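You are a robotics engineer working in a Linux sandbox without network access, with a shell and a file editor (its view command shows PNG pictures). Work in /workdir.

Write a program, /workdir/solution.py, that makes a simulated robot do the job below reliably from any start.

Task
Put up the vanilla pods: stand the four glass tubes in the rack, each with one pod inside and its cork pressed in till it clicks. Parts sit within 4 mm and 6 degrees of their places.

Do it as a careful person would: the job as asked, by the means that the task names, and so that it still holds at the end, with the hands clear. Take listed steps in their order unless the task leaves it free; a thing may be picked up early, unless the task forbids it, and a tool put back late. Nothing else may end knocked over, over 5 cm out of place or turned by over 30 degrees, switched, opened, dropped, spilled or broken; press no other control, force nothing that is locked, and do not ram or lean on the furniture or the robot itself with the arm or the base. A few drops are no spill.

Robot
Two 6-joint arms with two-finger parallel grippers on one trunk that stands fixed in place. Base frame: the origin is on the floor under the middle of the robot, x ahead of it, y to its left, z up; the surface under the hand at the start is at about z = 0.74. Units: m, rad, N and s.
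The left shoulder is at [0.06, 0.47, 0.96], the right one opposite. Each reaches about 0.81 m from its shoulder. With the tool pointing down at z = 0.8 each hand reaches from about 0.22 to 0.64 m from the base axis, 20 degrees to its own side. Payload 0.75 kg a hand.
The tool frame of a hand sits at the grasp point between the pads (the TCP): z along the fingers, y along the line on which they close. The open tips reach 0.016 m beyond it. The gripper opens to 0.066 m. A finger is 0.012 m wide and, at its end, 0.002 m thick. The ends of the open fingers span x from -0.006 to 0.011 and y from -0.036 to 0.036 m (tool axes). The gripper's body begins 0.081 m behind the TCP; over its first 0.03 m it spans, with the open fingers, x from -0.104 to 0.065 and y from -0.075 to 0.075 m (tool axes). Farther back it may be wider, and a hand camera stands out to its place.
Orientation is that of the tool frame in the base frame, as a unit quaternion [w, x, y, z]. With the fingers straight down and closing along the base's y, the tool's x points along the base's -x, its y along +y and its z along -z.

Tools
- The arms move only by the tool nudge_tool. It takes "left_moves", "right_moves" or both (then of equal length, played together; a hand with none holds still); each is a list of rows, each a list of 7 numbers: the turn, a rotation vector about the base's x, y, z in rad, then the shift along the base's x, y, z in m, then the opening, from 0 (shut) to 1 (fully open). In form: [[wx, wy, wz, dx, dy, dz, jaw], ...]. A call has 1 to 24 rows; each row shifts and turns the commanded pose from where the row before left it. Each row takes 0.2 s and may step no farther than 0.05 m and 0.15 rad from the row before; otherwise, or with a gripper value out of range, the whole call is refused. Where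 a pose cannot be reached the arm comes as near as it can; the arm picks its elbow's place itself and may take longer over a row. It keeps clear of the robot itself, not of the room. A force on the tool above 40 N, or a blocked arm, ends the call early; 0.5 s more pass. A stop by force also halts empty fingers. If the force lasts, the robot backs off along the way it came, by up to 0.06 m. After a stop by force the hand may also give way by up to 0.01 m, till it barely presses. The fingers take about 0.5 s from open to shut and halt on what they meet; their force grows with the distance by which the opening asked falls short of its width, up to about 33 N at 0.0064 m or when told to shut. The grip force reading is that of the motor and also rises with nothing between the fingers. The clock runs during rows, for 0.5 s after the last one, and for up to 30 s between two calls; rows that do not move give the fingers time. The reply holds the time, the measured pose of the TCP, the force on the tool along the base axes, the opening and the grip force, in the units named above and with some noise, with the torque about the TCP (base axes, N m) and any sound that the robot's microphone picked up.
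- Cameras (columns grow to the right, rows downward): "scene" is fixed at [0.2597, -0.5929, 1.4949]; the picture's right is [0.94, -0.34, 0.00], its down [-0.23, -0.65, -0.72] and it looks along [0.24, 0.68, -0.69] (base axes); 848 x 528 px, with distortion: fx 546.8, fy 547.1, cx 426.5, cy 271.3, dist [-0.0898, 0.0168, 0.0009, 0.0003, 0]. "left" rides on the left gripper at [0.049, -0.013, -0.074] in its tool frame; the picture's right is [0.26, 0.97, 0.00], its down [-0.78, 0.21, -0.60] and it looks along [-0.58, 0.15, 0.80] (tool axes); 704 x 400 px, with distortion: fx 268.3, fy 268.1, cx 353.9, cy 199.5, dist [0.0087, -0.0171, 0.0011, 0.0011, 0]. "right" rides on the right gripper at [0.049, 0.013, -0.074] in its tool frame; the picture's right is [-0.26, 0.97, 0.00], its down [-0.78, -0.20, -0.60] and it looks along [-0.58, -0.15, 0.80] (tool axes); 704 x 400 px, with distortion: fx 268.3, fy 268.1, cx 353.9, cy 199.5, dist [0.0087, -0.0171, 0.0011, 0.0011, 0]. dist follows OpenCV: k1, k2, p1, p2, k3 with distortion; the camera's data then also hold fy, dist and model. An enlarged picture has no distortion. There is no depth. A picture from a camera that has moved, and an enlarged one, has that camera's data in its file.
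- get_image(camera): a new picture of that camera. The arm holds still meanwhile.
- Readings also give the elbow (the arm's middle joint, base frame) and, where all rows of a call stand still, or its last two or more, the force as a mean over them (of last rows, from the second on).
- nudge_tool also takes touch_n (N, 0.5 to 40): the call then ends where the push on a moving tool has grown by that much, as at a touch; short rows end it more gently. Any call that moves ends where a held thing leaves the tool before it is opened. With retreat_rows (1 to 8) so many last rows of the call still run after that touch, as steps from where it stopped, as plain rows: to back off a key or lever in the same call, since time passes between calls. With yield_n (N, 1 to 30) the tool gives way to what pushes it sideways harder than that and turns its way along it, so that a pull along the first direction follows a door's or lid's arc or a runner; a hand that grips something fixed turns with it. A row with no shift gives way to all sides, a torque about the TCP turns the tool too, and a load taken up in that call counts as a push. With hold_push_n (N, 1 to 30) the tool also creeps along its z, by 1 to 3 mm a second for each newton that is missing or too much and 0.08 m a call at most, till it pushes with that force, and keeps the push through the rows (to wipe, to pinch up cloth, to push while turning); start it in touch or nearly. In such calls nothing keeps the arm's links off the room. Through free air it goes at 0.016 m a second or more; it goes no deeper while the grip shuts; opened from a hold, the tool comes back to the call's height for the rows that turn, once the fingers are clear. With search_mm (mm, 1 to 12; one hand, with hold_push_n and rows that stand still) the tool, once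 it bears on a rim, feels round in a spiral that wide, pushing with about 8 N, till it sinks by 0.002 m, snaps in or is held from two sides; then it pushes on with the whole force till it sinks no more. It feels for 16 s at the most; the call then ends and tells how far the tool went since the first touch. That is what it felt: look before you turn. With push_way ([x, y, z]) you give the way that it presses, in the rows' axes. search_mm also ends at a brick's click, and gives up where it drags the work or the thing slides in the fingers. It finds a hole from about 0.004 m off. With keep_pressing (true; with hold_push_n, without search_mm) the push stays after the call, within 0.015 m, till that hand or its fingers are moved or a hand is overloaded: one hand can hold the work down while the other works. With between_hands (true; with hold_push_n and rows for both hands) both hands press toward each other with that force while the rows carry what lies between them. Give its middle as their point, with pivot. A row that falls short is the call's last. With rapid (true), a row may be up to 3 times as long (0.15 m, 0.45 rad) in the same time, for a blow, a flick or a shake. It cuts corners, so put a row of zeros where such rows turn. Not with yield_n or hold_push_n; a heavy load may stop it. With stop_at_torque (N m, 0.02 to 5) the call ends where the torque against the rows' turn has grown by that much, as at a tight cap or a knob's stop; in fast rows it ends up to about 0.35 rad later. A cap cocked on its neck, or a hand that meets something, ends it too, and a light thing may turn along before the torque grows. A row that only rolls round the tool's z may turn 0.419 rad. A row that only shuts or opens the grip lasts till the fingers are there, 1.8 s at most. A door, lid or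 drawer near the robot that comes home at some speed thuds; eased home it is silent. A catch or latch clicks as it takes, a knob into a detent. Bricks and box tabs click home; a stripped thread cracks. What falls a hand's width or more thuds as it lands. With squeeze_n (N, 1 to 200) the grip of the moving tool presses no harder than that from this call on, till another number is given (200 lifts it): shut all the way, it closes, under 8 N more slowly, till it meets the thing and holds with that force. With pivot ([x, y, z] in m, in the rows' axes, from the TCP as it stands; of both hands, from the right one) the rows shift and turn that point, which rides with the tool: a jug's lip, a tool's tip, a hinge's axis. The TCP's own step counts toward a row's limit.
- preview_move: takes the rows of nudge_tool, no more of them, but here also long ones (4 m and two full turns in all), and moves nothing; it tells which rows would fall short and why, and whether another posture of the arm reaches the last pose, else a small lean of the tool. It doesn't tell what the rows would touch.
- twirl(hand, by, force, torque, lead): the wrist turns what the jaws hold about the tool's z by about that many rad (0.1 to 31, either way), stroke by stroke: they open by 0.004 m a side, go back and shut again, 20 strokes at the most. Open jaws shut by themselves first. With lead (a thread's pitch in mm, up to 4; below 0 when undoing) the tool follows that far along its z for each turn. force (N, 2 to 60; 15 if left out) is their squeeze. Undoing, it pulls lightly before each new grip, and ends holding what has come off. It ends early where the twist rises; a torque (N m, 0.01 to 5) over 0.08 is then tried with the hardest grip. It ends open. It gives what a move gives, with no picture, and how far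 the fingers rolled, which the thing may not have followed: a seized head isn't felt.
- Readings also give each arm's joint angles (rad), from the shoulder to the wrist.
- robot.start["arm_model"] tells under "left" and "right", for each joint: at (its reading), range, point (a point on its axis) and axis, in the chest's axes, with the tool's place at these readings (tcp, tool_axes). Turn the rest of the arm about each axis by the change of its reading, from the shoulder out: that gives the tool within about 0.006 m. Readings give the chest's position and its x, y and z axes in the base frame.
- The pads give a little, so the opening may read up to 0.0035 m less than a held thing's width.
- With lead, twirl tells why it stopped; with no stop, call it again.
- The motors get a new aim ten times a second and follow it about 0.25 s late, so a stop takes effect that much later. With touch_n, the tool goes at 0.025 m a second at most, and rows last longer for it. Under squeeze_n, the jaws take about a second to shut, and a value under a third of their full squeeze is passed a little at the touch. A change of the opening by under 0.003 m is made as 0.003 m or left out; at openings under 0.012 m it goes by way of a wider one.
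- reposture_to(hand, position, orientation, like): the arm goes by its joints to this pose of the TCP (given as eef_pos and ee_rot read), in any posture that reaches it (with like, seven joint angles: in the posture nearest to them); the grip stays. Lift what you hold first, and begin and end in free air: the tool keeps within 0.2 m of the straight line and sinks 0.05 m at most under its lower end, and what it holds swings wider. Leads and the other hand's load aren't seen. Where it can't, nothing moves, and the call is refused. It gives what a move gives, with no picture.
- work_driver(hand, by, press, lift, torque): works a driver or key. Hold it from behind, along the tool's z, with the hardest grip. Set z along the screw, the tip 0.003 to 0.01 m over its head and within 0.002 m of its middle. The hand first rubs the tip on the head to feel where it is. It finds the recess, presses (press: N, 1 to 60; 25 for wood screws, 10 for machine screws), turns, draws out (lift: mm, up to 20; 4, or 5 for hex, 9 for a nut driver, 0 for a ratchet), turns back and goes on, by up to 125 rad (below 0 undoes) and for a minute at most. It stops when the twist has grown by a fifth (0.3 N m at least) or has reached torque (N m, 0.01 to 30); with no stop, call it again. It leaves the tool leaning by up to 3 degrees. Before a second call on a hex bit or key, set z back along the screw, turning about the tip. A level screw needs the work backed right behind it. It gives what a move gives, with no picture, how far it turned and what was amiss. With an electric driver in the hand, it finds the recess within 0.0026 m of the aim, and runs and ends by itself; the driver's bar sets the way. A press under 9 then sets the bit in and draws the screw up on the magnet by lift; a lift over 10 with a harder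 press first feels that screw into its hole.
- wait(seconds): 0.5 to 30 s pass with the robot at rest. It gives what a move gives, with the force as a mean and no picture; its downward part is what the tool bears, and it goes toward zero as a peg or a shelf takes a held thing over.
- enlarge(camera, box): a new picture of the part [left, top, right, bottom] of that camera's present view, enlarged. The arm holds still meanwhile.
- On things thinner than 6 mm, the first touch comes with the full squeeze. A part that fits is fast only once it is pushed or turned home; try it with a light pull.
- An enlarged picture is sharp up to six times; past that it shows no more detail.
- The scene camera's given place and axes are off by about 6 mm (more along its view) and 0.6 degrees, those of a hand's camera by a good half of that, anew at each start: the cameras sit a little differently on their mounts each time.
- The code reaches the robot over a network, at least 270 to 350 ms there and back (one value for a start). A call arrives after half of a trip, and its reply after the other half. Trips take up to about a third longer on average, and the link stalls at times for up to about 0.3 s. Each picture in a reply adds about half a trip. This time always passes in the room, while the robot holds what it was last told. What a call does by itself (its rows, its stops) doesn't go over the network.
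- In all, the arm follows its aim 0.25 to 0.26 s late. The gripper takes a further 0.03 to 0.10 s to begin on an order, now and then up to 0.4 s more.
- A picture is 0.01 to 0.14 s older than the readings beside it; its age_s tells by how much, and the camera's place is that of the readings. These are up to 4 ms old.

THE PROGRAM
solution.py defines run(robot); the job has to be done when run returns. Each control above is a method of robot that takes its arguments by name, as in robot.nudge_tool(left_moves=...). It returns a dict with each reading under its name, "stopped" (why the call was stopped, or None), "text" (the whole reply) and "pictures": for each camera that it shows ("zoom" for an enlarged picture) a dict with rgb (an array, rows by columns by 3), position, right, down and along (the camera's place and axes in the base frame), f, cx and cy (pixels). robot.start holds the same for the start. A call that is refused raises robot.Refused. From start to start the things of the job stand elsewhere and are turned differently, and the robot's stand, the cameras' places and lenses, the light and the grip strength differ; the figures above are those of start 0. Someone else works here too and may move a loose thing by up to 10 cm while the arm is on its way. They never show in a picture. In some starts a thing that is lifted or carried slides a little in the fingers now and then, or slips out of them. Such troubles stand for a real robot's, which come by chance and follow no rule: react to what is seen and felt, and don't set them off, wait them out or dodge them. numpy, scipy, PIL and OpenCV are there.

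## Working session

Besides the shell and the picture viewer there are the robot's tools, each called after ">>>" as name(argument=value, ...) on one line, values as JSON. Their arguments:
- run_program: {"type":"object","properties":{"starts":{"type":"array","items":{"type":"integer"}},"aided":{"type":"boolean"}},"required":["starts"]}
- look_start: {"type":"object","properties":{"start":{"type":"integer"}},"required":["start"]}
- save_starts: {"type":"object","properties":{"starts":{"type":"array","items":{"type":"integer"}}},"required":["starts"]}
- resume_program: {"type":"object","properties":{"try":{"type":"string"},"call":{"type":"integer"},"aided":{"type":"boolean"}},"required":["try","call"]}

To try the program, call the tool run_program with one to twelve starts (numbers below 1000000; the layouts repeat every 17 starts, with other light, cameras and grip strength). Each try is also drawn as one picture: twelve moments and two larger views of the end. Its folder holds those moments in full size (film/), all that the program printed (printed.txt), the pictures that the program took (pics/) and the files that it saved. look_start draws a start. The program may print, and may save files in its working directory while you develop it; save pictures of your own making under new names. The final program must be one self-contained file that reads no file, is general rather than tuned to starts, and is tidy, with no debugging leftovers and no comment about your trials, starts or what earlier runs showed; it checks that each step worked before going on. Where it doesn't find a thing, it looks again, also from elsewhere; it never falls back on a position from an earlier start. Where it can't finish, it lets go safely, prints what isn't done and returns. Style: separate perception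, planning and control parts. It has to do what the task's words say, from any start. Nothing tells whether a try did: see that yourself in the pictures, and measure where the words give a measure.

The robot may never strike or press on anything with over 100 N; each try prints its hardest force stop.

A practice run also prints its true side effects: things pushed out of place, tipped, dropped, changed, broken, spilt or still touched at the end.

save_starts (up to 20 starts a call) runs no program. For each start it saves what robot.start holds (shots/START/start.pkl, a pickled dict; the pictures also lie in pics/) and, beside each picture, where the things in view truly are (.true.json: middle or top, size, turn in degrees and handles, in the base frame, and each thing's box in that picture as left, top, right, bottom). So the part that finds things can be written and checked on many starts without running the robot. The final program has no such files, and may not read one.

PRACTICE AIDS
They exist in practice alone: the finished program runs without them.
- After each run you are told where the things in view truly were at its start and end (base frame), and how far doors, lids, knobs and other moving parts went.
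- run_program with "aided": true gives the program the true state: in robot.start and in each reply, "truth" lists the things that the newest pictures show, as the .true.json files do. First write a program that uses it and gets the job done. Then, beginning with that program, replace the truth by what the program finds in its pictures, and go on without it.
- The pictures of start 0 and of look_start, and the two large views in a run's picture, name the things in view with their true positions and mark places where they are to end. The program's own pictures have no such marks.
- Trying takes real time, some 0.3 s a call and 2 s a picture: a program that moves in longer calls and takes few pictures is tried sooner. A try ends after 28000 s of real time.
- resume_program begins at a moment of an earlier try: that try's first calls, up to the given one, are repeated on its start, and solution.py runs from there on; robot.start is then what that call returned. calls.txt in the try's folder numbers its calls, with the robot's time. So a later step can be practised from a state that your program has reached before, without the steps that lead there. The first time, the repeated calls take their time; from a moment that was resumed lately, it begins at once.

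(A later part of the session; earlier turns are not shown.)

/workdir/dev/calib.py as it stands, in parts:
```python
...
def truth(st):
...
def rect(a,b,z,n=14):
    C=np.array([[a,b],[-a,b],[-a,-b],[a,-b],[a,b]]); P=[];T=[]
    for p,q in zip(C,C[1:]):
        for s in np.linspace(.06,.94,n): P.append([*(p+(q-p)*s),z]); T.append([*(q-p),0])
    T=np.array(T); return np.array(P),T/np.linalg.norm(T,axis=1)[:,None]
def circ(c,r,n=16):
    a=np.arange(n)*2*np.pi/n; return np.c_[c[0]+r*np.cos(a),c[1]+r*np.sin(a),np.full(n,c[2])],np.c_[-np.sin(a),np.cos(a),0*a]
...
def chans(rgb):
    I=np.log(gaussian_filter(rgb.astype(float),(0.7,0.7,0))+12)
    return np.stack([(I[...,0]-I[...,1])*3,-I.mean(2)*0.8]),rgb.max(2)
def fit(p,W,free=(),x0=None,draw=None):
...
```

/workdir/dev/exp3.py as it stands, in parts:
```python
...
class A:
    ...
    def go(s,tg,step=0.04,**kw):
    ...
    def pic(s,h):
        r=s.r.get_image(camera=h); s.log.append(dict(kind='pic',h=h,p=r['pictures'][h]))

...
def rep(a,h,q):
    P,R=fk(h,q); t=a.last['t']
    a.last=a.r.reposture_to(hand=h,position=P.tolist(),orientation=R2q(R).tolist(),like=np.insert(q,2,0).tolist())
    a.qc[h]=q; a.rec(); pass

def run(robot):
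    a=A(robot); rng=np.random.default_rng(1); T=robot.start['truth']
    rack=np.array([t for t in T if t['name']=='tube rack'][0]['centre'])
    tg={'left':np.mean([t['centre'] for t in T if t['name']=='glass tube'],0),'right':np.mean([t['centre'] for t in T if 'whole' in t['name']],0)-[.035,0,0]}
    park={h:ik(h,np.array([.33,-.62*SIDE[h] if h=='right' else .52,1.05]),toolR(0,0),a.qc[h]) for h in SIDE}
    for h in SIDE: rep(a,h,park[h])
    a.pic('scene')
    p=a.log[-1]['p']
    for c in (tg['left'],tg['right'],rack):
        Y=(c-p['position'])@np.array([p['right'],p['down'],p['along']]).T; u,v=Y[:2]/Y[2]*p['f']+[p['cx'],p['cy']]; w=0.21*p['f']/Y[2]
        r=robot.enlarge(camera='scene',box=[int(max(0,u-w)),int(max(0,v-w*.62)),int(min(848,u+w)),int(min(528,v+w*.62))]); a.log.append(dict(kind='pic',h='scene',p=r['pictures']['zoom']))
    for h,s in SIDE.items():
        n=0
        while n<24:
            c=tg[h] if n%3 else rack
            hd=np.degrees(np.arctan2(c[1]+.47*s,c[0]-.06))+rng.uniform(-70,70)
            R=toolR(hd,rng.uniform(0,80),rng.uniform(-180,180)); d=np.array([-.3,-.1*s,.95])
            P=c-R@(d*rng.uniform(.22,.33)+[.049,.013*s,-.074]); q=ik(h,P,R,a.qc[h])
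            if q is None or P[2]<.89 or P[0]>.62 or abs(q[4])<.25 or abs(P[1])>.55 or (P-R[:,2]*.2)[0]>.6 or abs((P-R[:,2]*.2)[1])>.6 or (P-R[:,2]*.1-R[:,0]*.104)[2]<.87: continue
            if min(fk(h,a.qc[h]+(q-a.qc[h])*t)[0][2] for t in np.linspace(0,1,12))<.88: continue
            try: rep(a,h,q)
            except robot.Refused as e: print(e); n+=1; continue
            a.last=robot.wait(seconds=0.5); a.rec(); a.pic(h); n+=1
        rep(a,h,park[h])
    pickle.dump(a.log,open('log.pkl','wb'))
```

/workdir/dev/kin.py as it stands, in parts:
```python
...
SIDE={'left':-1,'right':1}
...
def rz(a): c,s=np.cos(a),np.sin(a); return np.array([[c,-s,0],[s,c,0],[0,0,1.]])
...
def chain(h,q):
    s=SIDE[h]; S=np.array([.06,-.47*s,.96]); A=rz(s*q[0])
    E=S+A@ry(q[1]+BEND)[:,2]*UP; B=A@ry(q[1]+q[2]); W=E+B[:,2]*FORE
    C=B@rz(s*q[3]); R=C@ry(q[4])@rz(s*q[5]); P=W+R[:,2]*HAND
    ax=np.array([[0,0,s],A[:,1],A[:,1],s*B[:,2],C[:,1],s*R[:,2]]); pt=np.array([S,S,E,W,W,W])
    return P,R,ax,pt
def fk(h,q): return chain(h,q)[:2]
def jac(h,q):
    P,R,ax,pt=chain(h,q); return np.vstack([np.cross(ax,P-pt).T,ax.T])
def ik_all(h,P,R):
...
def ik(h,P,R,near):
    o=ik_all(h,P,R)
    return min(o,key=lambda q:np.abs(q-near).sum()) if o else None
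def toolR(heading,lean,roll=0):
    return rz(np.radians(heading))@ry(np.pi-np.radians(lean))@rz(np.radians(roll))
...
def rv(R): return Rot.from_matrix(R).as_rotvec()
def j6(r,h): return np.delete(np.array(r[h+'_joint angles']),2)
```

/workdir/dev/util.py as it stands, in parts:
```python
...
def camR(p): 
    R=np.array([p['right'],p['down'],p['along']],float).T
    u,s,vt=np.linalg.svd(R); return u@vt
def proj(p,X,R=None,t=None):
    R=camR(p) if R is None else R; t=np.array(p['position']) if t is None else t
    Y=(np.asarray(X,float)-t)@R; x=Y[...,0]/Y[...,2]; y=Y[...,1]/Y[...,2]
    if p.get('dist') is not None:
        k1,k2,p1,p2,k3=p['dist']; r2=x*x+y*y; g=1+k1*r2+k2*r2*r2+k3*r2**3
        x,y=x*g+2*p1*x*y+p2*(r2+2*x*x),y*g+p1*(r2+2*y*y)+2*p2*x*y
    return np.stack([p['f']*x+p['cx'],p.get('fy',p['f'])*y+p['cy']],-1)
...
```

>>> run_program(starts=[1,6,15], aided=true)

```text
start 1: the program ran to its end; ended at 237 s after 152 calls; force stops 0; side effects: none; picture: runs/007_start1/film.png
truly, at the start (base frame, m): tube rack middle [0.557, 0.077, 0.769], turned -141.0 degrees; glass tube middle [0.578, 0.442, 0.767], turned 86.0 degrees; glass tube middle [0.574, 0.386, 0.767], turned 86.0 degrees; glass tube middle [0.569, 0.323, 0.767], turned 86.0 degrees; glass tube middle [0.564, 0.263, 0.767], turned 86.0 degrees; whole vanilla pod middle [0.603, -0.121, 0.764], turned 90.0 degrees; whole vanilla pod middle [0.603, -0.173, 0.764], turned 90.0 degrees; whole vanilla pod middle [0.603, -0.225, 0.764], turned 90.0 degrees; whole vanilla pod middle [0.603, -0.277, 0.764], turned 90.0 degrees; cork middle [0.501, -0.047, 0.753], turned -90.0 degrees; cork middle [0.477, -0.254, 0.762], turned -15.0 degrees; cork middle [0.581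, -0.321, 0.753], turned 97.0 degrees; cork middle [0.452, -0.32, 0.753], turned -175.0 degrees
truly, at the end (base frame, m): tube rack middle [0.557, 0.077, 0.769], turned -141.0 degrees; glass tube middle [0.578, 0.442, 0.767], turned 86.0 degrees; glass tube middle [0.574, 0.386, 0.767], turned 86.0 degrees; glass tube middle [0.569, 0.323, 0.767], turned 86.0 degrees; glass tube middle [0.564, 0.263, 0.767], turned 86.0 degrees; whole vanilla pod middle [0.603, -0.121, 0.764], turned 90.0 degrees; whole vanilla pod middle [0.603, -0.173, 0.764], turned 90.0 degrees; whole vanilla pod middle [0.603, -0.225, 0.764], turned 90.0 degrees; whole vanilla pod middle [0.603, -0.277, 0.764], turned 90.0 degrees; cork middle [0.501, -0.047, 0.753], turned -90.0 degrees; cork middle [0.477, -0.254, 0.762], turned -15.0 degrees; cork middle [0.452, -0.32, 0.753], turned -175.0 degrees; tube board middle [0.571, 0.354, 0.751], turned -94.0 degrees

start 6: the program ran to its end; ended at 242 s after 152 calls; force stops 0; side effects: none; picture: runs/007_start6/film.png
truly, at the start (base frame, m): tube rack middle [0.563, 0.07, 0.769], turned 32.0 degrees; glass tube middle [0.591, 0.448, 0.767], turned 82.0 degrees; glass tube middle [0.583, 0.392, 0.767], turned 82.0 degrees; glass tube middle [0.573, 0.329, 0.767], turned 82.0 degrees; glass tube middle [0.565, 0.27, 0.767], turned 82.0 degrees; whole vanilla pod middle [0.603, -0.121, 0.764], turned 90.0 degrees; whole vanilla pod middle [0.603, -0.173, 0.764], turned 90.0 degrees; whole vanilla pod middle [0.603, -0.225, 0.764], turned 90.0 degrees; whole vanilla pod middle [0.603, -0.277, 0.764], turned 90.0 degrees; cork middle [0.433, -0.145, 0.753], turned -5.0 degrees; cork middle [0.478, -0.174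, 0.763], turned -90.0 degrees; cork middle [0.674, -0.32, 0.753], turned -54.0 degrees; cork middle [0.377, -0.297, 0.753], turned 62.0 degrees
truly, at the end (base frame, m): tube rack middle [0.563, 0.07, 0.769], turned 32.0 degrees; glass tube middle [0.591, 0.448, 0.767], turned 82.0 degrees; glass tube middle [0.583, 0.392, 0.767], turned 82.0 degrees; glass tube middle [0.573, 0.329, 0.767], turned 82.0 degrees; glass tube middle [0.565, 0.27, 0.767], turned 82.0 degrees; whole vanilla pod middle [0.603, -0.121, 0.764], turned 90.0 degrees; whole vanilla pod middle [0.603, -0.173, 0.764], turned 90.0 degrees; whole vanilla pod middle [0.603, -0.225, 0.764], turned 90.0 degrees; whole vanilla pod middle [0.603, -0.277, 0.764], turned 90.0 degrees; cork middle [0.433, -0.145, 0.753], turned -5.0 degrees; cork middle [0.478, -0.174, 0.763], turned -90.0 degrees; cork middle [0.674, -0.32, 0.753], turned -54.0 degrees; cork middle [0.377, -0.297, 0.753], turned 62.0 degrees; tube board middle [0.578, 0.361, 0.751], turned -98.0 degrees

start 15: the program ran to its end; ended at 222 s after 150 calls; force stops 0; side effects: none; picture: runs/007_start15/film.png
truly, at the start (base frame, m): tube rack middle [0.553, 0.071, 0.769], turned 26.0 degrees; glass tube middle [0.604, 0.445, 0.767], turned 80.0 degrees; glass tube middle [0.594, 0.389, 0.767], turned 80.0 degrees; glass tube middle [0.583, 0.326, 0.767], turned 80.0 degrees; glass tube middle [0.573, 0.267, 0.767], turned 80.0 degrees; whole vanilla pod middle [0.597, -0.115, 0.764], turned 93.0 degrees; whole vanilla pod middle [0.6, -0.167, 0.764], turned 93.0 degrees; whole vanilla pod middle [0.603, -0.219, 0.764], turned 93.0 degrees; whole vanilla pod middle [0.606, -0.271, 0.764],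 turned 93.0 degrees; cork middle [0.494, -0.129, 0.762], turned 104.0 degrees; cork middle [0.475, -0.175, 0.763], turned -87.0 degrees; cork middle [0.45, -0.261, 0.762], turned 21.0 degrees; cork middle [0.482, -0.323, 0.752], turned -154.0 degrees; tube board middle [0.589, 0.358, 0.751], turned -100.0 degrees
truly, at the end (base frame, m): tube rack middle [0.553, 0.071, 0.769], turned 26.0 degrees; glass tube middle [0.604, 0.445, 0.767], turned 80.0 degrees; glass tube middle [0.594, 0.389, 0.767], turned 80.0 degrees; glass tube middle [0.583, 0.326, 0.767], turned 80.0 degrees; glass tube middle [0.573, 0.267, 0.767], turned 80.0 degrees; whole vanilla pod middle [0.597, -0.115, 0.764], turned 93.0 degrees; whole vanilla pod middle [0.6, -0.167, 0.764], turned 93.0 degrees; whole vanilla pod middle [0.603, -0.219, 0.764], turned 93.0 degrees; whole vanilla pod middle [0.606, -0.271, 0.764], turned 93.0 degrees; cork middle [0.494, -0.129, 0.762], turned 104.0 degrees; cork middle [0.475, -0.175, 0.763], turned -87.0 degrees; cork middle [0.45, -0.261, 0.762], turned 21.0 degrees; cork middle [0.482, -0.323, 0.752], turned -154.0 degrees; tube board middle [0.589, 0.358, 0.751], turned -100.0 degrees
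it found no way there; nothing moved
```

>>> save_starts(starts=[17,34,29,46,1000,1001,1002,1003,1004,1005])

```text
shots/17: start.pkl, pics/000_scene.true.json, pics/000_right.true.json, pics/000_left.true.json
shots/34: start.pkl, pics/000_scene.true.json, pics/000_right.true.json, pics/000_left.true.json
shots/29: start.pkl, pics/000_scene.true.json, pics/000_right.true.json, pics/000_left.true.json
shots/46: start.pkl, pics/000_scene.true.json, pics/000_right.true.json, pics/000_left.true.json
shots/1000: start.pkl, pics/000_scene.true.json, pics/000_right.true.json, pics/000_left.true.json
shots/1001: start.pkl, pics/000_scene.true.json, pics/000_right.true.json, pics/000_left.true.json
shots/1002: start.pkl, pics/000_scene.true.json, pics/000_right.true.json, pics/000_left.true.json
shots/1003: start.pkl, pics/000_scene.true.json, pics/000_right.true.json, pics/000_left.true.json
shots/1004: start.pkl, pics/000_scene.true.json, pics/000_right.true.json, pics/000_left.true.json
shots/1005: start.pkl, pics/000_scene.true.json, pics/000_right.true.json, pics/000_left.true.json
```

```bash
cd /workdir/dev; python3 -c "
import json,pickle
for i in (0,17,34,12,29,46,1000,14,1001,15,1002,16,1003,1004,1,1005,2):
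    s=pickle.load(open(f'../shots/{i}/start.pkl','rb')); p=s['pictures']['scene']
    T=json.load(open(f'../shots/{i}/pics/000_scene.true.json'))['things']
    print(i,i%17,p['position'],p['f'],s['pictures']['left']['f'],s['right_eef_pos'],[t['centre'] for t in T if t['name'] in('tube rack','cork')][:3])
import cv2,numpy as np
ims=[]
for st in (1,15):
  L=pickle.load(open(f'../runs/007_start{st}/log.pkl','rb'))
  ims+=[cv2.resize(l['p']['rgb'][...,::-1],(848,528)) for l in L if l['kind']=='pic' and l['h']=='scene'][1:3]
cv2.imwrite('../tmp/a.png',np.vstack([np.hstack(ims[:2]),np.hstack(ims[2:])]))
"
```

```text
0 0 [ 0.2597 -0.5929  1.4949] 546.8 268.3 [0.2748, -0.0879, 1.0901] [[0.553, 0.194, 0.769], [0.461, -0.048, 0.762], [0.562, -0.309, 0.753]]
17 0 [ 0.1945 -0.8923  1.6704] 671.8 268.3 [0.3423, -0.0835, 0.9988] [[0.553, 0.194, 0.769], [0.461, -0.048, 0.762], [0.562, -0.309, 0.753]]
34 0 [ 0.3342 -0.6598  1.4282] 535.5 268.3 [0.2799, -0.0691, 1.0555] [[0.553, 0.194, 0.769], [0.461, -0.048, 0.762], [0.562, -0.309, 0.753]]
12 12 [0.2876 0.2002 1.7894] 662.1 268.3 [0.3939, -0.1346, 0.9712] [[0.529, 0.074, 0.769], [0.507, -0.097, 0.762], [0.476, -0.19, 0.762]]
29 12 [ 0.0274 -0.9065  2.0182] 609.3 268.3 [0.3334, -0.7084, 1.0572] [[0.529, 0.074, 0.769], [0.507, -0.097, 0.762], [0.476, -0.19, 0.762]]
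46 12 [-0.0835 -1.1838  1.7894] 671.8 268.3 [0.3177, -0.154, 1.0659] [[0.529, 0.074, 0.769], [0.507, -0.097, 0.762], [0.476, -0.19, 0.762]]
1000 14 [-0.1223 -1.116   1.8132] 671.8 268.3 [0.3412, -0.0893, 1.0383] [[0.547, 0.227, 0.769], [0.493, 0.092, 0.754], [0.658, -0.216, 0.752]]
14 14 [ 0.0084 -0.9896  2.0396] 671.8 268.3 [0.3481, -0.056, 1.0172] [[0.547, 0.226, 0.769], [0.493, 0.092, 0.754], [0.658, -0.216, 0.752]]
1001 15 [ 0.3112 -0.647   1.4267] 528.2 268.3 [0.3087, -0.1715, 1.0523] [[0.553, 0.071, 0.769], [0.494, -0.129, 0.762], [0.475, -0.175, 0.763]]
15 15 [ 0.2082 -0.7269  1.7847] 671.8 268.3 [0.315, -0.7287, 1.0602] [[0.553, 0.071, 0.769], [0.494, -0.129, 0.762], [0.475, -0.175, 0.763]]
1002 16 [-0.12   -1.1587  1.9789] 671.8 268.3 [0.3551, -0.2195, 1.0302] [[0.567, 0.02, 0.769], [0.476, -0.16, 0.762], [0.45, -0.241, 0.762]]
16 16 [ 0.3398 -0.7257  1.4855] 532.4 268.3 [0.3388, -0.2448, 1.0825] [[0.567, 0.02, 0.769], [0.476, -0.16, 0.762], [0.45, -0.241, 0.762]]
1003 0 [-0.0847 -0.8022  2.218 ] 671.8 268.3 [0.333, -0.1167, 1.0218] [[0.553, 0.194, 0.769], [0.461, -0.048, 0.762], [0.562, -0.309, 0.753]]
1004 1 [0.2968 0.6129 1.6079] 533.7 268.3 [0.3046, -0.1797, 1.0833] [[0.557, 0.077, 0.769], [0.501, -0.047, 0.753], [0.477, -0.254, 0.762]]
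1 1 [ 0.0563 -0.7762  1.6663] 465.8 268.3 [0.3169, -0.7242, 0.9993] [[0.557, 0.077, 0.769], [0.501, -0.047, 0.753], [0.477, -0.254, 0.762]]
1005 2 [ 0.1921 -0.6468  1.4296] 594.0 268.3 [0.3031, -0.1822, 1.0742] [[0.554, -0.02, 0.769], [0.507, -0.121, 0.754], [0.386, -0.178, 0.753]]
2 2 [ 0.1738 -0.6672  1.3875] 617.3 268.3 [0.3445, -0.2362, 1.0688] [[0.554, -0.02, 0.769], [0.507, -0.121, 0.754], [0.386, -0.178, 0.753]]
```

View /workdir/tmp/a.png

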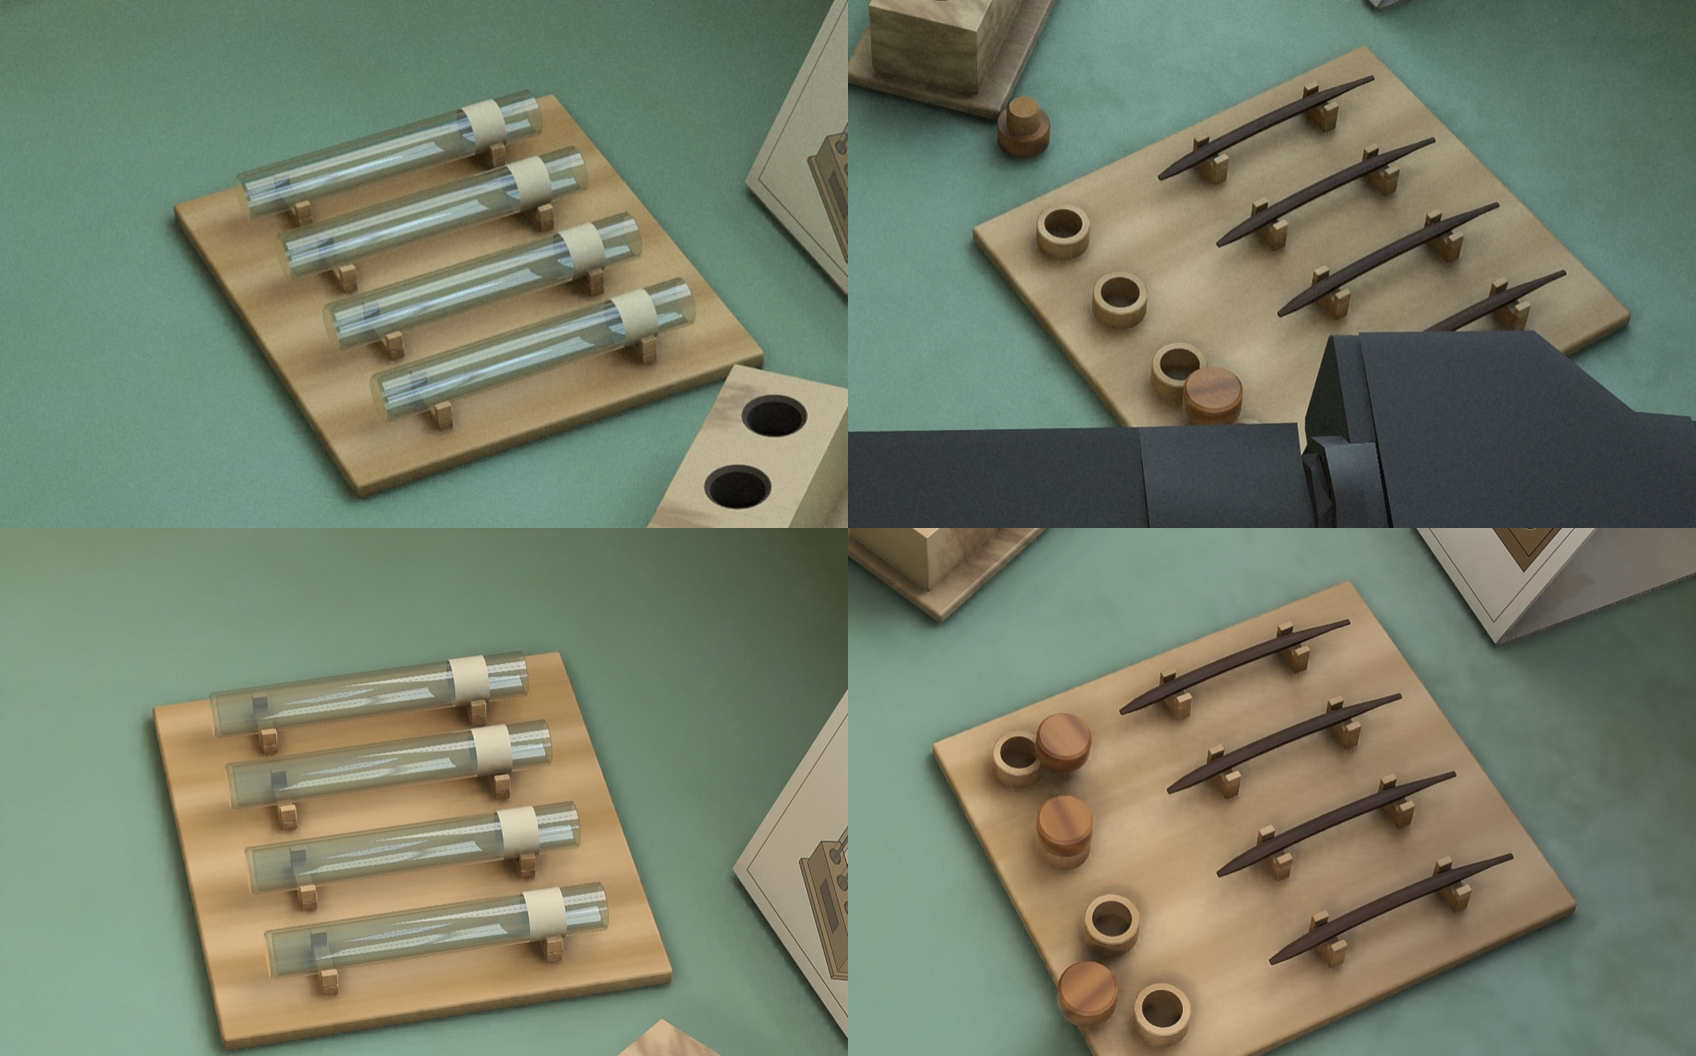

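```bash
cd /workdir/dev; cat > ba.py <<'E'
from calib import *
import sys,calib
def load(st):
    L=pickle.load(open(f'../runs/007_start{st}/log.pkl','rb')); V=[]
    for l in L:
        if l['kind']=='move': r=l['r']; continue
        if l['h']=='scene': continue
        h=l['h']; p=l['p']; ch,mx=chans(p['rgb'])
        V.append(dict(h=h,p=p,q=j6(r,h),P=np.array(r[h+'_eef_pos']),ch=ch,F=np.r_[r[h+'_ft_force'],r[h+'_moment']]))
    masks={}
    for h in SIDE:
        m=np.median([v['p']['rgb'].max(2) for v in V if v['h']==h],0)<95
        masks[h]=cv2.dilate(cv2.morphologyEx(m.astype(np.uint8),cv2.MORPH_CLOSE,np.ones((5,5))),np.ones((13,13)))
    return V,masks
def grav(h,q):
    P,R,ax,pt=chain(h,q); W=pt[3];E=pt[2];S=pt[1]
    ms=[((S+E)/2,.8,1),((E+W)/2,.7,2),(W+R[:,2]*.035,.2,4),(W+R[:,2]*.1-R[:,0]*.01,.6,5)]
    return np.array([sum(np.dot(ax[j],np.cross(c-pt[j],[0,0,-9.8*m])) for c,m,k in ms if k>=j) for j in range(6)])
NP=6+3+6+6+6
def campose(v,x):
    h=v['h']; q=v['q']; g=v.setdefault('g',grav(h,q))
    P0,R0=fk(h,q); P1,R1=fk(h,q+x[:6]+x[15:21]*g+x[21:27]*np.tanh(g/0.1))
    Rc=camR(v['p']); t=np.array(v['p']['position'])
    return R1@Rot.from_rotvec(x[12:15]).as_matrix()@R0.T@Rc, P1+x[6:9]+R1@(R0.T@(t-P0)+x[9:12])
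def model2(W,cam,g):
    P=[];T=[];K=[]
    def add(p,t,w,k,drop=0):
        p=p@rz(w[2]).T+[w[0],w[1],0]; t=t@rz(w[2]).T
        out=np.cross(t,[0,0,1]); f=np.einsum('ij,ij->i',out,cam-p)>0; p[:,2]-=drop*f
        P.append(p);T.append(t);K.append(np.where(f&(drop>0),-1,k))
    add(*rect(.125+g[0],.11+g[0],.748+g[1]),W[0],0,.008); add(*rect(.11+g[0],.125+g[0],.748+g[1]),W[1],0,.008)
    for k in range(4): add(*circ([(k-1.5)*(.052+g[2]),0,.798],.0154+g[3]),W[2],1)
    add(*rect(.107+g[4],.03+g[5],.798,10),W[2],0,.001)
    return np.vstack(P),np.vstack(T),np.concatenate(K)
def assoc(v,R,t,W,g,L,mask):
    p=v['p']; P,T,K=model2(W,t,g); uv=proj(p,P,R,t); d=proj(p,P+T*1e-4,R,t)-uv; d/=np.linalg.norm(d,axis=1)[:,None]; n=np.c_[d[:,1],-d[:,0]]
    Y=(P-t)@R; ok=(Y[:,2]>0.03)&(np.abs(Y[:,0])<1.4*Y[:,2])&(np.abs(Y[:,1])<0.9*Y[:,2])&(K>=0)
    s=np.arange(-L-1,L+1.01,.25); q=uv[:,None]+n[:,None]*s[None,:,None]
    rgb=gaussian_filter(v['p']['rgb'].astype(float),(.6,.6,0)) if 'lin' not in v else None
    if rgb is not None: v['lin']=np.stack([(rgb[...,0]-rgb[...,1])/50,-rgb.mean(2)/100])
    val=map_coordinates(v['lin'],[np.broadcast_to(K.clip(0)[:,None],q.shape[:2]),q[...,1],q[...,0]],order=3,prefilter=False,mode='nearest')
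    gr=val[:,8:]-val[:,:-8]; s=s[4:-4]; k=gr.argmax(1); m=uv+n*s[k][:,None]
    ok&=(gr.max(1)>0.25)&(m[:,0]>3)&(m[:,0]<700)&(m[:,1]>3)&(m[:,1]<396)&(k>0)&(k<len(s)-1)
    mi=np.clip(m.astype(int),0,[703,399]); ok&=mask[mi[:,1],mi[:,0]]==0
    v['obs']=(ok,m[ok],n[ok])
def solve(V,X,sig,fs):
    def rv_(v,X):
        x=X[:NP] if v['h']=='left' else X[NP:2*NP]; R,t=campose(v,x); W=X[2*NP:2*NP+9].reshape(3,3); g=X[-6:]
        ok,m,n=v['obs']; return ((proj(v['p'],model2(W,np.array(v['p']['position']),g)[0][ok],R,t)-m)*n).sum(1)
    for it in range(3):
        A=np.diag(1/sig**2); b=-(X-X0)/sig**2; rs=[]
        for v in V:
            r=rv_(v,X); o=0 if v['h']=='left' else NP; idx=[i for i in list(range(o,o+NP))+list(range(2*NP,len(X))) if sig[i]>1e-6]
            J=np.zeros((len(r),len(X)))
            for i in idx: d=X.copy(); d[i]+=1e-5; J[:,i]=(rv_(v,d)-r)/1e-5
            w=1/(1+(r/fs)**2); A+=J.T@(J*w[:,None]); b-=J.T@(w*r); rs.append(r)
        X=X+np.linalg.solve(A,b)
    return X,rs
st=int(sys.argv[1]); V,masks=load(st); W=truth(st)
X0=np.r_[np.zeros(2*NP),W['pod'],W['tube'],W['rack'],np.zeros(6)]; X=X0.copy()
def sigs(base=1,sag=1,play=1): return np.r_[np.tile(np.r_[[.05]*6,[.02*base+1e-7]*3,[.003]*3,[.007]*3,[1e-7]+[.01*sag+1e-7]*5,[1e-7]+[.01*play+1e-7]*5],2),[.001,.001,.008]*3,[.001,.001,1e-7,.001,.001,.001]]
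for h,o in (('left',0),('right',NP)):
    rows=[]
    for v in V:
        if v['h']!=h or len(rows)>9: continue
        f=fit(v['p'],W)
        if f and f[1]>40: rows.append((v,Rot.from_rotvec(f[0][:3]).as_matrix()@camR(v['p']),v['p']['position']+f[0][3:6]))
    def res(x):
        o=[x[:9]/.05]
        for v,R,t in rows:
            a,b=campose(v,np.r_[x,np.zeros(NP-9)]); o+=[rv(a@R.T)/.01,(b-t)/.004]
        return np.concatenate(o)
    X[o:o+9]=least_squares(res,np.zeros(9),loss='cauchy').x
def reassoc(L):
    for v in V: assoc(v,*campose(v,X[:NP] if v['h']=='left' else X[NP:2*NP]),X[2*NP:2*NP+9].reshape(3,3),X[-6:],L,masks[v['h']])
for L in (10,7,5,3):
    reassoc(L); X,rs=solve(V,X,sigs(),L/4)
for name,k in (('full',(1,1,1)),('noplay',(1,1,0)),('offs+base',(1,0,0)),('offs+sag',(0,1,0)),('offs',(0,0,0))):
    s=sigs(*k); Y=np.where(s<1e-6,X0,X); Y,rs=solve(V,Y,s,2); Y,rs=solve(V,Y,s,.7)
    print(name,'median %.3f'%np.median(np.abs(np.concatenate(rs))),'p90 %.2f'%np.percentile(np.abs(np.concatenate(rs)),90))
    if name in('full','offs+base','offs+sag'):
      for o in (0,NP): y=Y[o:o+NP]; print('   dq',np.degrees(y[:6]).round(2),'base',(y[6:9]*1e3).round(1),'mount',(y[9:12]*1e3).round(1),np.degrees(y[12:15]).round(2),'sag',np.degrees(y[16:21]).round(2),'play',np.degrees(y[22:27]).round(2))
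    if name=='full': print('   geo',(Y[-6:]*1e3).round(2),((Y-X0)[2*NP:2*NP+9]*1e3).round(1),'per view',[round(float(np.median(np.abs(r))),1) for r in rs if len(r)])
E
(python3 ba.py 1 > ../tmp/ba1.txt 2>&1 &  python3 ba.py 6 > ../tmp/ba6.txt 2>&1; wait); cat ../tmp/ba1.txt ../tmp/ba6.txt
```

```text
full median 0.238 p90 0.51
   dq [-0.06  0.63 -0.73  0.54  2.54  1.46] base [ 3.7  1.1 -1.6] mount [-3.8  2.7  1.6] [ 0.31 -0.23 -0.08] sag [-0.05 -0.02 -0.02 -0.27 -0.01] play [ 0.03 -0.03  0.02  0.04 -0.1 ]
   dq [-0.06  0.01 -0.1  -0.09 -0.65 -1.74] base [-2.7  1.1  0. ] mount [0.9 1.7 1.5] [ 0.28 -0.16 -0.07] sag [-0.   -0.    0.26 -0.    0.  ] play [ 0.   -0.   -0.04  0.03  0.05]
   geo [-0.19  0.4   0.   -0.63  0.68 -0.35] [-0.1 -0.1  0.2  0.3 -0.1  2.  -0.2  0.2  5.5] per view [0.3, 0.2, 0.2, 0.2, 0.8, 0.2, 0.3, 0.2, 0.2, 0.2, 0.5, 0.2, 0.2, 0.2, 0.3, 0.3, 0.2, 0.2, 0.2, 0.3, 0.2, 0.3, 0.2, 0.3, 0.2, 0.2, 0.2, 0.3, 0.2, 0.2, 0.2, 0.2, 0.2, 0.2, 0.2, 0.2, 0.2, 0.2, 0.2, 0.2, 0.0, 0.2, 0.2, 0.2, 0.2, 0.2, 0.2, 0.2]
noplay median 0.222 p90 0.52
offs+base median 0.217 p90 0.56
   dq [-0.09  0.06 -0.62  0.53  2.54  1.41] base [ 4.3  0.3 -3.4] mount [-3.8  2.7  1.2] [ 0.32 -0.22 -0.09] sag [0. 0. 0. 0. 0.] play [0. 0. 0. 0. 0.]
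   dq [-0.05  0.01 -0.09 -0.09 -0.65 -1.72] base [-2.6  1.2 -0.2] mount [0.9 1.7 1.4] [ 0.29 -0.17 -0.08] sag [0. 0. 0. 0. 0.] play [0. 0. 0. 0. 0.]
offs+sag median 0.221 p90 0.51
   dq [-0.41  1.04 -0.92  0.55  2.53  1.43] base [0. 0. 0.] mount [-3.8  2.6  2.2] [ 0.29 -0.23 -0.07] sag [-0.07 -0.04  0.08  0.03 -0.01] play [0. 0. 0. 0. 0.]
   dq [ 0.25 -0.09 -0.05 -0.09 -0.65 -1.73] base [0. 0. 0.] mount [0.9 1.7 1.6] [ 0.3  -0.17 -0.08] sag [0.01 0.01 0.12 0.07 0.2 ] play [0. 0. 0. 0. 0.]
offs median 0.227 p90 0.61
/workdir/dev/calib.py:60: RuntimeWarning: invalid value encountered in cast
  mi=np.clip(m.astype(int),0,[Wd-1,H-1]); ok&=(dark[mi[:,1],mi[:,0]]==0)|(K==1)
/workdir/dev/ba.py:44: RuntimeWarning: invalid value encountered in cast
  mi=np.clip(m.astype(int),0,[703,399]); ok&=mask[mi[:,1],mi[:,0]]==0
full median 0.236 p90 0.52
   dq [-1.08 -0.18 -0.04  3.25 -1.42 -2.41] base [-6.7  0.5 -0.7] mount [1.3 2.4 0.9] [ 0.04  0.04 -0.01] sag [ 0.01 -0.02 -0.12 -0.09 -0.02] play [-0.01 -0.    0.04  0.04 -0.14]
   dq [ 0.51  0.16 -0.16 -1.69  0.02  0.38] base [0.3 1.8 0.8] mount [ 1.7  0.  -2.6] [ 0.16  0.1  -0.  ] sag [-0.01  0.05  0.34  0.    0.01] play [ 0.01 -0.01 -0.07  0.    0.11]
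   geo [-0.15  0.54  0.   -0.74  0.47 -0.08] [ 0.  -0.5  0.9 -0.1  0.2 -0.1  0.1  0.3 -4.6] per view [0.3, 0.3, 0.2, 0.2, 0.3, 0.3, 0.2, 0.2, 0.3, 0.2, 0.3, 0.2, 0.3, 0.3, 0.3, 0.3, 0.2, 0.1, 0.2, 0.6, 0.5, 0.3, 0.2, 0.1, 0.2, 0.2, 0.2, 0.3, 0.2, 0.2, 0.2, 0.2, 0.2, 0.2, 0.3, 0.2, 0.2, 0.2, 0.3, 0.1, 0.2, 0.2, 0.2, 0.2, 0.2, 0.2, 0.2, 0.2]
noplay median 0.228 p90 0.56
offs+base median 0.232 p90 0.56
   dq [-1.08 -0.12 -0.13  3.25 -1.43 -2.4 ] base [-6.8  0.6 -0.7] mount [1.3 2.4 0.9] [ 0.04  0.05 -0.02] sag [0. 0. 0. 0. 0.] play [0. 0. 0. 0. 0.]
   dq [ 0.52  0.1   0.   -1.69  0.03  0.4 ] base [0.5 1.8 0.5] mount [ 1.7  0.1 -2.7] [ 0.17  0.09 -0.  ] sag [0. 0. 0. 0. 0.] play [0. 0. 0. 0. 0.]
offs+sag median 0.237 p90 0.60
   dq [-0.62 -0.45  0.21  3.24 -1.42 -2.24] base [0. 0. 0.] mount [1.  2.4 1.3] [0.06 0.08 0.01] sag [ 0.02 -0.    0.37 -0.15 -0.31] play [0. 0. 0. 0. 0.]
   dq [ 0.27  0.1  -0.09 -1.68  0.02  0.43] base [0. 0. 0.] mount [ 1.6  0.2 -2.7] [0.18 0.11 0.  ] sag [-0.01  0.02 -0.04 -0.05  0.04] play [0. 0. 0. 0. 0.]
offs median 0.237 p90 0.59
```

```bash
cd /workdir/dev; cat > t5.py <<'E'
from util import *; from kin import *
E=[];T=[]
for st in (6,13):
  L=pickle.load(open(f'../runs/006_start{st}/log.pkl','rb')); M=[l for l in L if l['kind']=='move']
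  for h in SIDE:
    for m in M[2:]:
        q=j6(m['r'],h); E.append(m['qc'][h]-q); T.append(jac(h,q).T@np.r_[m['r'][h+'_ft_force'],m['r'][h+'_moment']])
  for m,e,t in zip(M[-10:],np.array(E[-len(M)*2+4:][len(M)-12:len(M)-2]),np.array(T[-len(M)*2+4:][len(M)-12:len(M)-2])): print((e*1e3).round(0),t.round(2))
E=np.array(E);T=np.array(T)
for j in range(6): c=np.polyfit(E[:,j],T[:,j],1); print(j,c,np.std(np.polyval(c,E[:,j])-T[:,j]))
L=pickle.load(open('../runs/007_start6/log.pkl','rb')); M=[l for l in L if l['kind']=='move']
o=[]
for a,b in zip(M,M[1:]):
    d=max(np.abs(b['qc'][h]-a['qc'][h]).max() for h in SIDE)
    if d>0: o.append((round(d,1),round(b['r']['t']-a['r']['t'],1)))
print([tuple(map(float,x)) for x in sorted(o)])
# nominal mount
for st in (0,1,2):
    s=pickle.load(open(f'../shots/{st}/start.pkl','rb'))
    for h in SIDE:
        m=s['arm_model'][h]; R=np.array(m['tool_axes']).T; P=np.array(m['tcp'])+s['chest position']; p=s['pictures'][h]
        print(h,R.T@(p['position']-P),rv(R.T@camR(p)))
E
python3 t5.py; python3 - <<'E'
s=open('exp3.py').read()
s=s[:s.index('def run')]
s+='''
def run(robot):
    a=A(robot)
    rep(a,'left',ik('left',np.array([.36,.2,1.12]),toolR(-75,85,180-15),np.array([0,0,2,1,1,1])))
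    for jaw in (1,0.):
      a.jaw['right']=jaw
      for hd,ln in ((0,80),(50,30)):
        for ro in ((-160,-115,-70,-25,20,65,110,155) if jaw and hd==0 else (-90,0,90)):
            q=ik('right',np.array([.47,-.1,.89]),toolR(hd,ln,ro),np.array([.6,.3,2,-1.5,1,0]))
            if q is None: print('no',hd,ln,ro); continue
            try: rep(a,'right',q)
            except robot.Refused as e: print(e); continue
            a.go({'right':q}); a.pic('left'); a.pic('right')
    for jaw in (0,.15,.3,.45,.6,.8,1):
        a.jaw['right']=jaw; a.go({'right':q}); a.go({'right':q}); a.pic('right')
    pickle.dump(a.log,open('log.pkl','wb'))
'''
open('exp4.py','w').write(s)
E
cat kin.py exp4.py > ../solution.py; python3 -c "
from kin import *
print(ik_all('left',np.array([.36,.2,1.12]),toolR(-75,85,165)))"
```

```text
[ -0.  -4. -27.  -2.   9.   3.] [-0.74  2.17  5.13 -0.09  3.92  0.02]
[-0. -6. -4. -3. -3.  1.] [-0.5  -2.67 -1.77 -0.07 -0.36  0.03]
[-0. -3. -9. -2. -0.  1.] [ 0.16 -2.6  -1.61  0.12 -0.23  0.03]
[ 1. -4. -4. -2. -1.  1.] [-0.23 -3.64 -1.33  0.    0.49  0.03]
[ 42. -19.  19.   5.  17.  13.] [ -3.27  -6.22 -10.15  -0.9   -6.08   0.04]
[ 78. -16.  19.  13.  17.  24.] [-5.39 -6.09 -9.88 -1.63 -5.53 -0.01]
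[103. -14.  20.  17.  13.  14.] [-6.96 -5.4  -9.08 -2.11 -4.54 -0.07]
[120. -11.  18.  23.  15.  12.] [-7.62 -5.56 -7.83 -2.05 -3.33  0.13]
[123.  -8.  16.  25.  13.   8.] [-8.09 -5.74 -7.71 -2.2  -2.92  0.13]
[ -5. -35. -16.   4.   8.  -6.] [ 0.15  3.12  1.37  0.04 -0.35 -0.05]
[  0.  -5. -30.  -0.  10.   9.] [-0.25  1.94  5.22  0.07  3.6   0.07]
[  0. -16.  10.  -1. -12.   1.] [-0.19 -2.92 -1.95 -0.12 -0.34 -0.02]
[ 0. -9. -0. -1. -9.  1.] [-0.1  -2.8  -2.1  -0.14 -0.51 -0.07]
[  2.  -3.   4.  -1. -12.   2.] [ 0.06 -2.26  0.67  0.05  1.66 -0.  ]
[ 41. -15.  24.   5.  11.  13.] [-2.95 -4.59 -8.77 -0.79 -4.86 -0.06]
[ 71. -13.  23.   9.   5.   6.] [-4.66 -5.75 -9.05 -1.36 -4.51  0.06]
[90. -5. 24. 13.  1. 15.] [-6.04 -4.98 -7.84 -1.72 -3.66  0.02]
[102.  -4.  25.  16.   1.  11.] [-6.38 -5.75 -8.16 -1.93 -3.33 -0.11]
[111.   2.  19.  20.   9.  14.] [-6.96 -5.7  -7.58 -1.99 -2.9  -0.04]
[ -3. -36.  -8.   0.   1.  -0.] [ 0.61  3.07  1.53  0.18 -0.26 -0.02]
0 [-63.8249  -0.0217] 0.33236290607367547
1 [-200.1665   -3.1392] 1.4944588410758228
2 [-235.6319   -1.4765] 1.5390134693816082
3 [-56.228   -0.0095] 0.2811263769157709
4 [-78.3005  -0.4194] 1.2466657381407085
5 [-5.9669  0.0081] 0.059291619648344424
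[(0.3, 1.4), (0.4, 2.0), (0.5, 2.3), (0.5, 2.3), (0.6, 2.3), (0.6, 2.4), (0.7, 2.4), (0.7, 2.5), (0.8, 2.5), (0.8, 2.5), (0.9, 2.3), (0.9, 2.6), (0.9, 2.6), (0.9, 2.6), (0.9, 2.7), (1.0, 2.4), (1.0, 2.8), (1.0, 2.8), (1.1, 2.8), (1.1, 2.9), (1.2, 3.1), (1.3, 2.9), (1.3, 3.0), (1.4, 2.8), (1.4, 3.1), (1.6, 3.5), (1.8, 3.0), (1.9, 3.0), (1.9, 3.0), (1.9, 3.0), (2.1, 3.1), (2.1, 4.0), (2.2, 2.6), (2.2, 3.2), (2.2, 3.6), (2.2, 4.3), (2.3, 4.3), (2.4, 5.1), (2.5, 3.5), (2.6, 4.7), (2.6, 6.5), (2.7, 3.6), (3.2, 4.0), (3.3, 4.1), (3.4, 4.3), (3.8, 5.9), (3.9, 4.6), (4.0, 4.7), (4.3, 4.9), (4.7, 5.1), (4.9, 7.2)]
left [ 0.0492 -0.0131 -0.0745] [-0.5435 -0.4181  1.2647]
right [ 0.0484  0.0134 -0.0739] [-0.4475 -0.5819  1.7597]
left [ 0.0478 -0.0127 -0.074 ] [-0.5441 -0.4193  1.2642]
right [ 0.049   0.0127 -0.0736] [-0.4485 -0.5827  1.7593]
left [ 0.0486 -0.0119 -0.0745] [-0.5447 -0.4185  1.2639]
right [ 0.0479  0.0124 -0.0737] [-0.449  -0.5821  1.7591]
[array([ 0.30257166, -0.23308999,  2.24585206,  1.74614877,  1.02520104,
        1.36677021]), array([ 0.30257166, -0.23308999,  2.24585206, -1.39544389, -1.02520104,
       -1.77482245])]
```

>>> run_program(starts=[1])

```text
start 1: the program ran to its end; ended at 104 s after 90 calls; force stops 0; side effects: none; picture: runs/009_start1/film.png
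truly, at the start (base frame, m): tube rack middle [0.557, 0.077, 0.769], turned -141.0 degrees; glass tube middle [0.578, 0.442, 0.767], turned 86.0 degrees; glass tube middle [0.574, 0.386, 0.767], turned 86.0 degrees; glass tube middle [0.569, 0.323, 0.767], turned 86.0 degrees; glass tube middle [0.564, 0.263, 0.767], turned 86.0 degrees; whole vanilla pod middle [0.603, -0.121, 0.764], turned 90.0 degrees; whole vanilla pod middle [0.603, -0.173, 0.764], turned 90.0 degrees; whole vanilla pod middle [0.603, -0.225, 0.764], turned 90.0 degrees; whole vanilla pod middle [0.603, -0.277, 0.764], turned 90.0 degrees; cork middle [0.501, -0.047, 0.753], turned -90.0 degrees; cork middle [0.477, -0.254, 0.762], turned -15.0 degrees; cork middle [0.581, -0.321, 0.753], turned 97.0 degrees; cork middle [0.452, -0.32, 0.753], turned -175.0 degrees
truly, at the end (base frame, m): tube rack middle [0.557, 0.077, 0.769], turned -141.0 degrees; glass tube middle [0.578, 0.442, 0.767], turned 86.0 degrees; glass tube middle [0.574, 0.386, 0.767], turned 86.0 degrees; glass tube middle [0.569, 0.323, 0.767], turned 86.0 degrees; glass tube middle [0.564, 0.263, 0.767], turned 86.0 degrees; whole vanilla pod middle [0.603, -0.121, 0.764], turned 90.0 degrees; whole vanilla pod middle [0.603, -0.173, 0.764], turned 90.0 degrees; whole vanilla pod middle [0.603, -0.225, 0.764], turned 90.0 degrees; whole vanilla pod middle [0.603, -0.277, 0.764], turned 90.0 degrees; cork middle [0.501, -0.047, 0.753], turned -90.0 degrees; cork middle [0.477, -0.254, 0.762], turned -15.0 degrees; cork middle [0.581, -0.321, 0.753], turned 97.0 degrees; cork middle [0.452, -0.32, 0.753], turned -175.0 degrees; pod board middle [0.568, -0.2, 0.753], turned -90.0 degrees; vanilla leaflet middle [0.825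, 0.136, 0.873], turned -93.0 degrees
```

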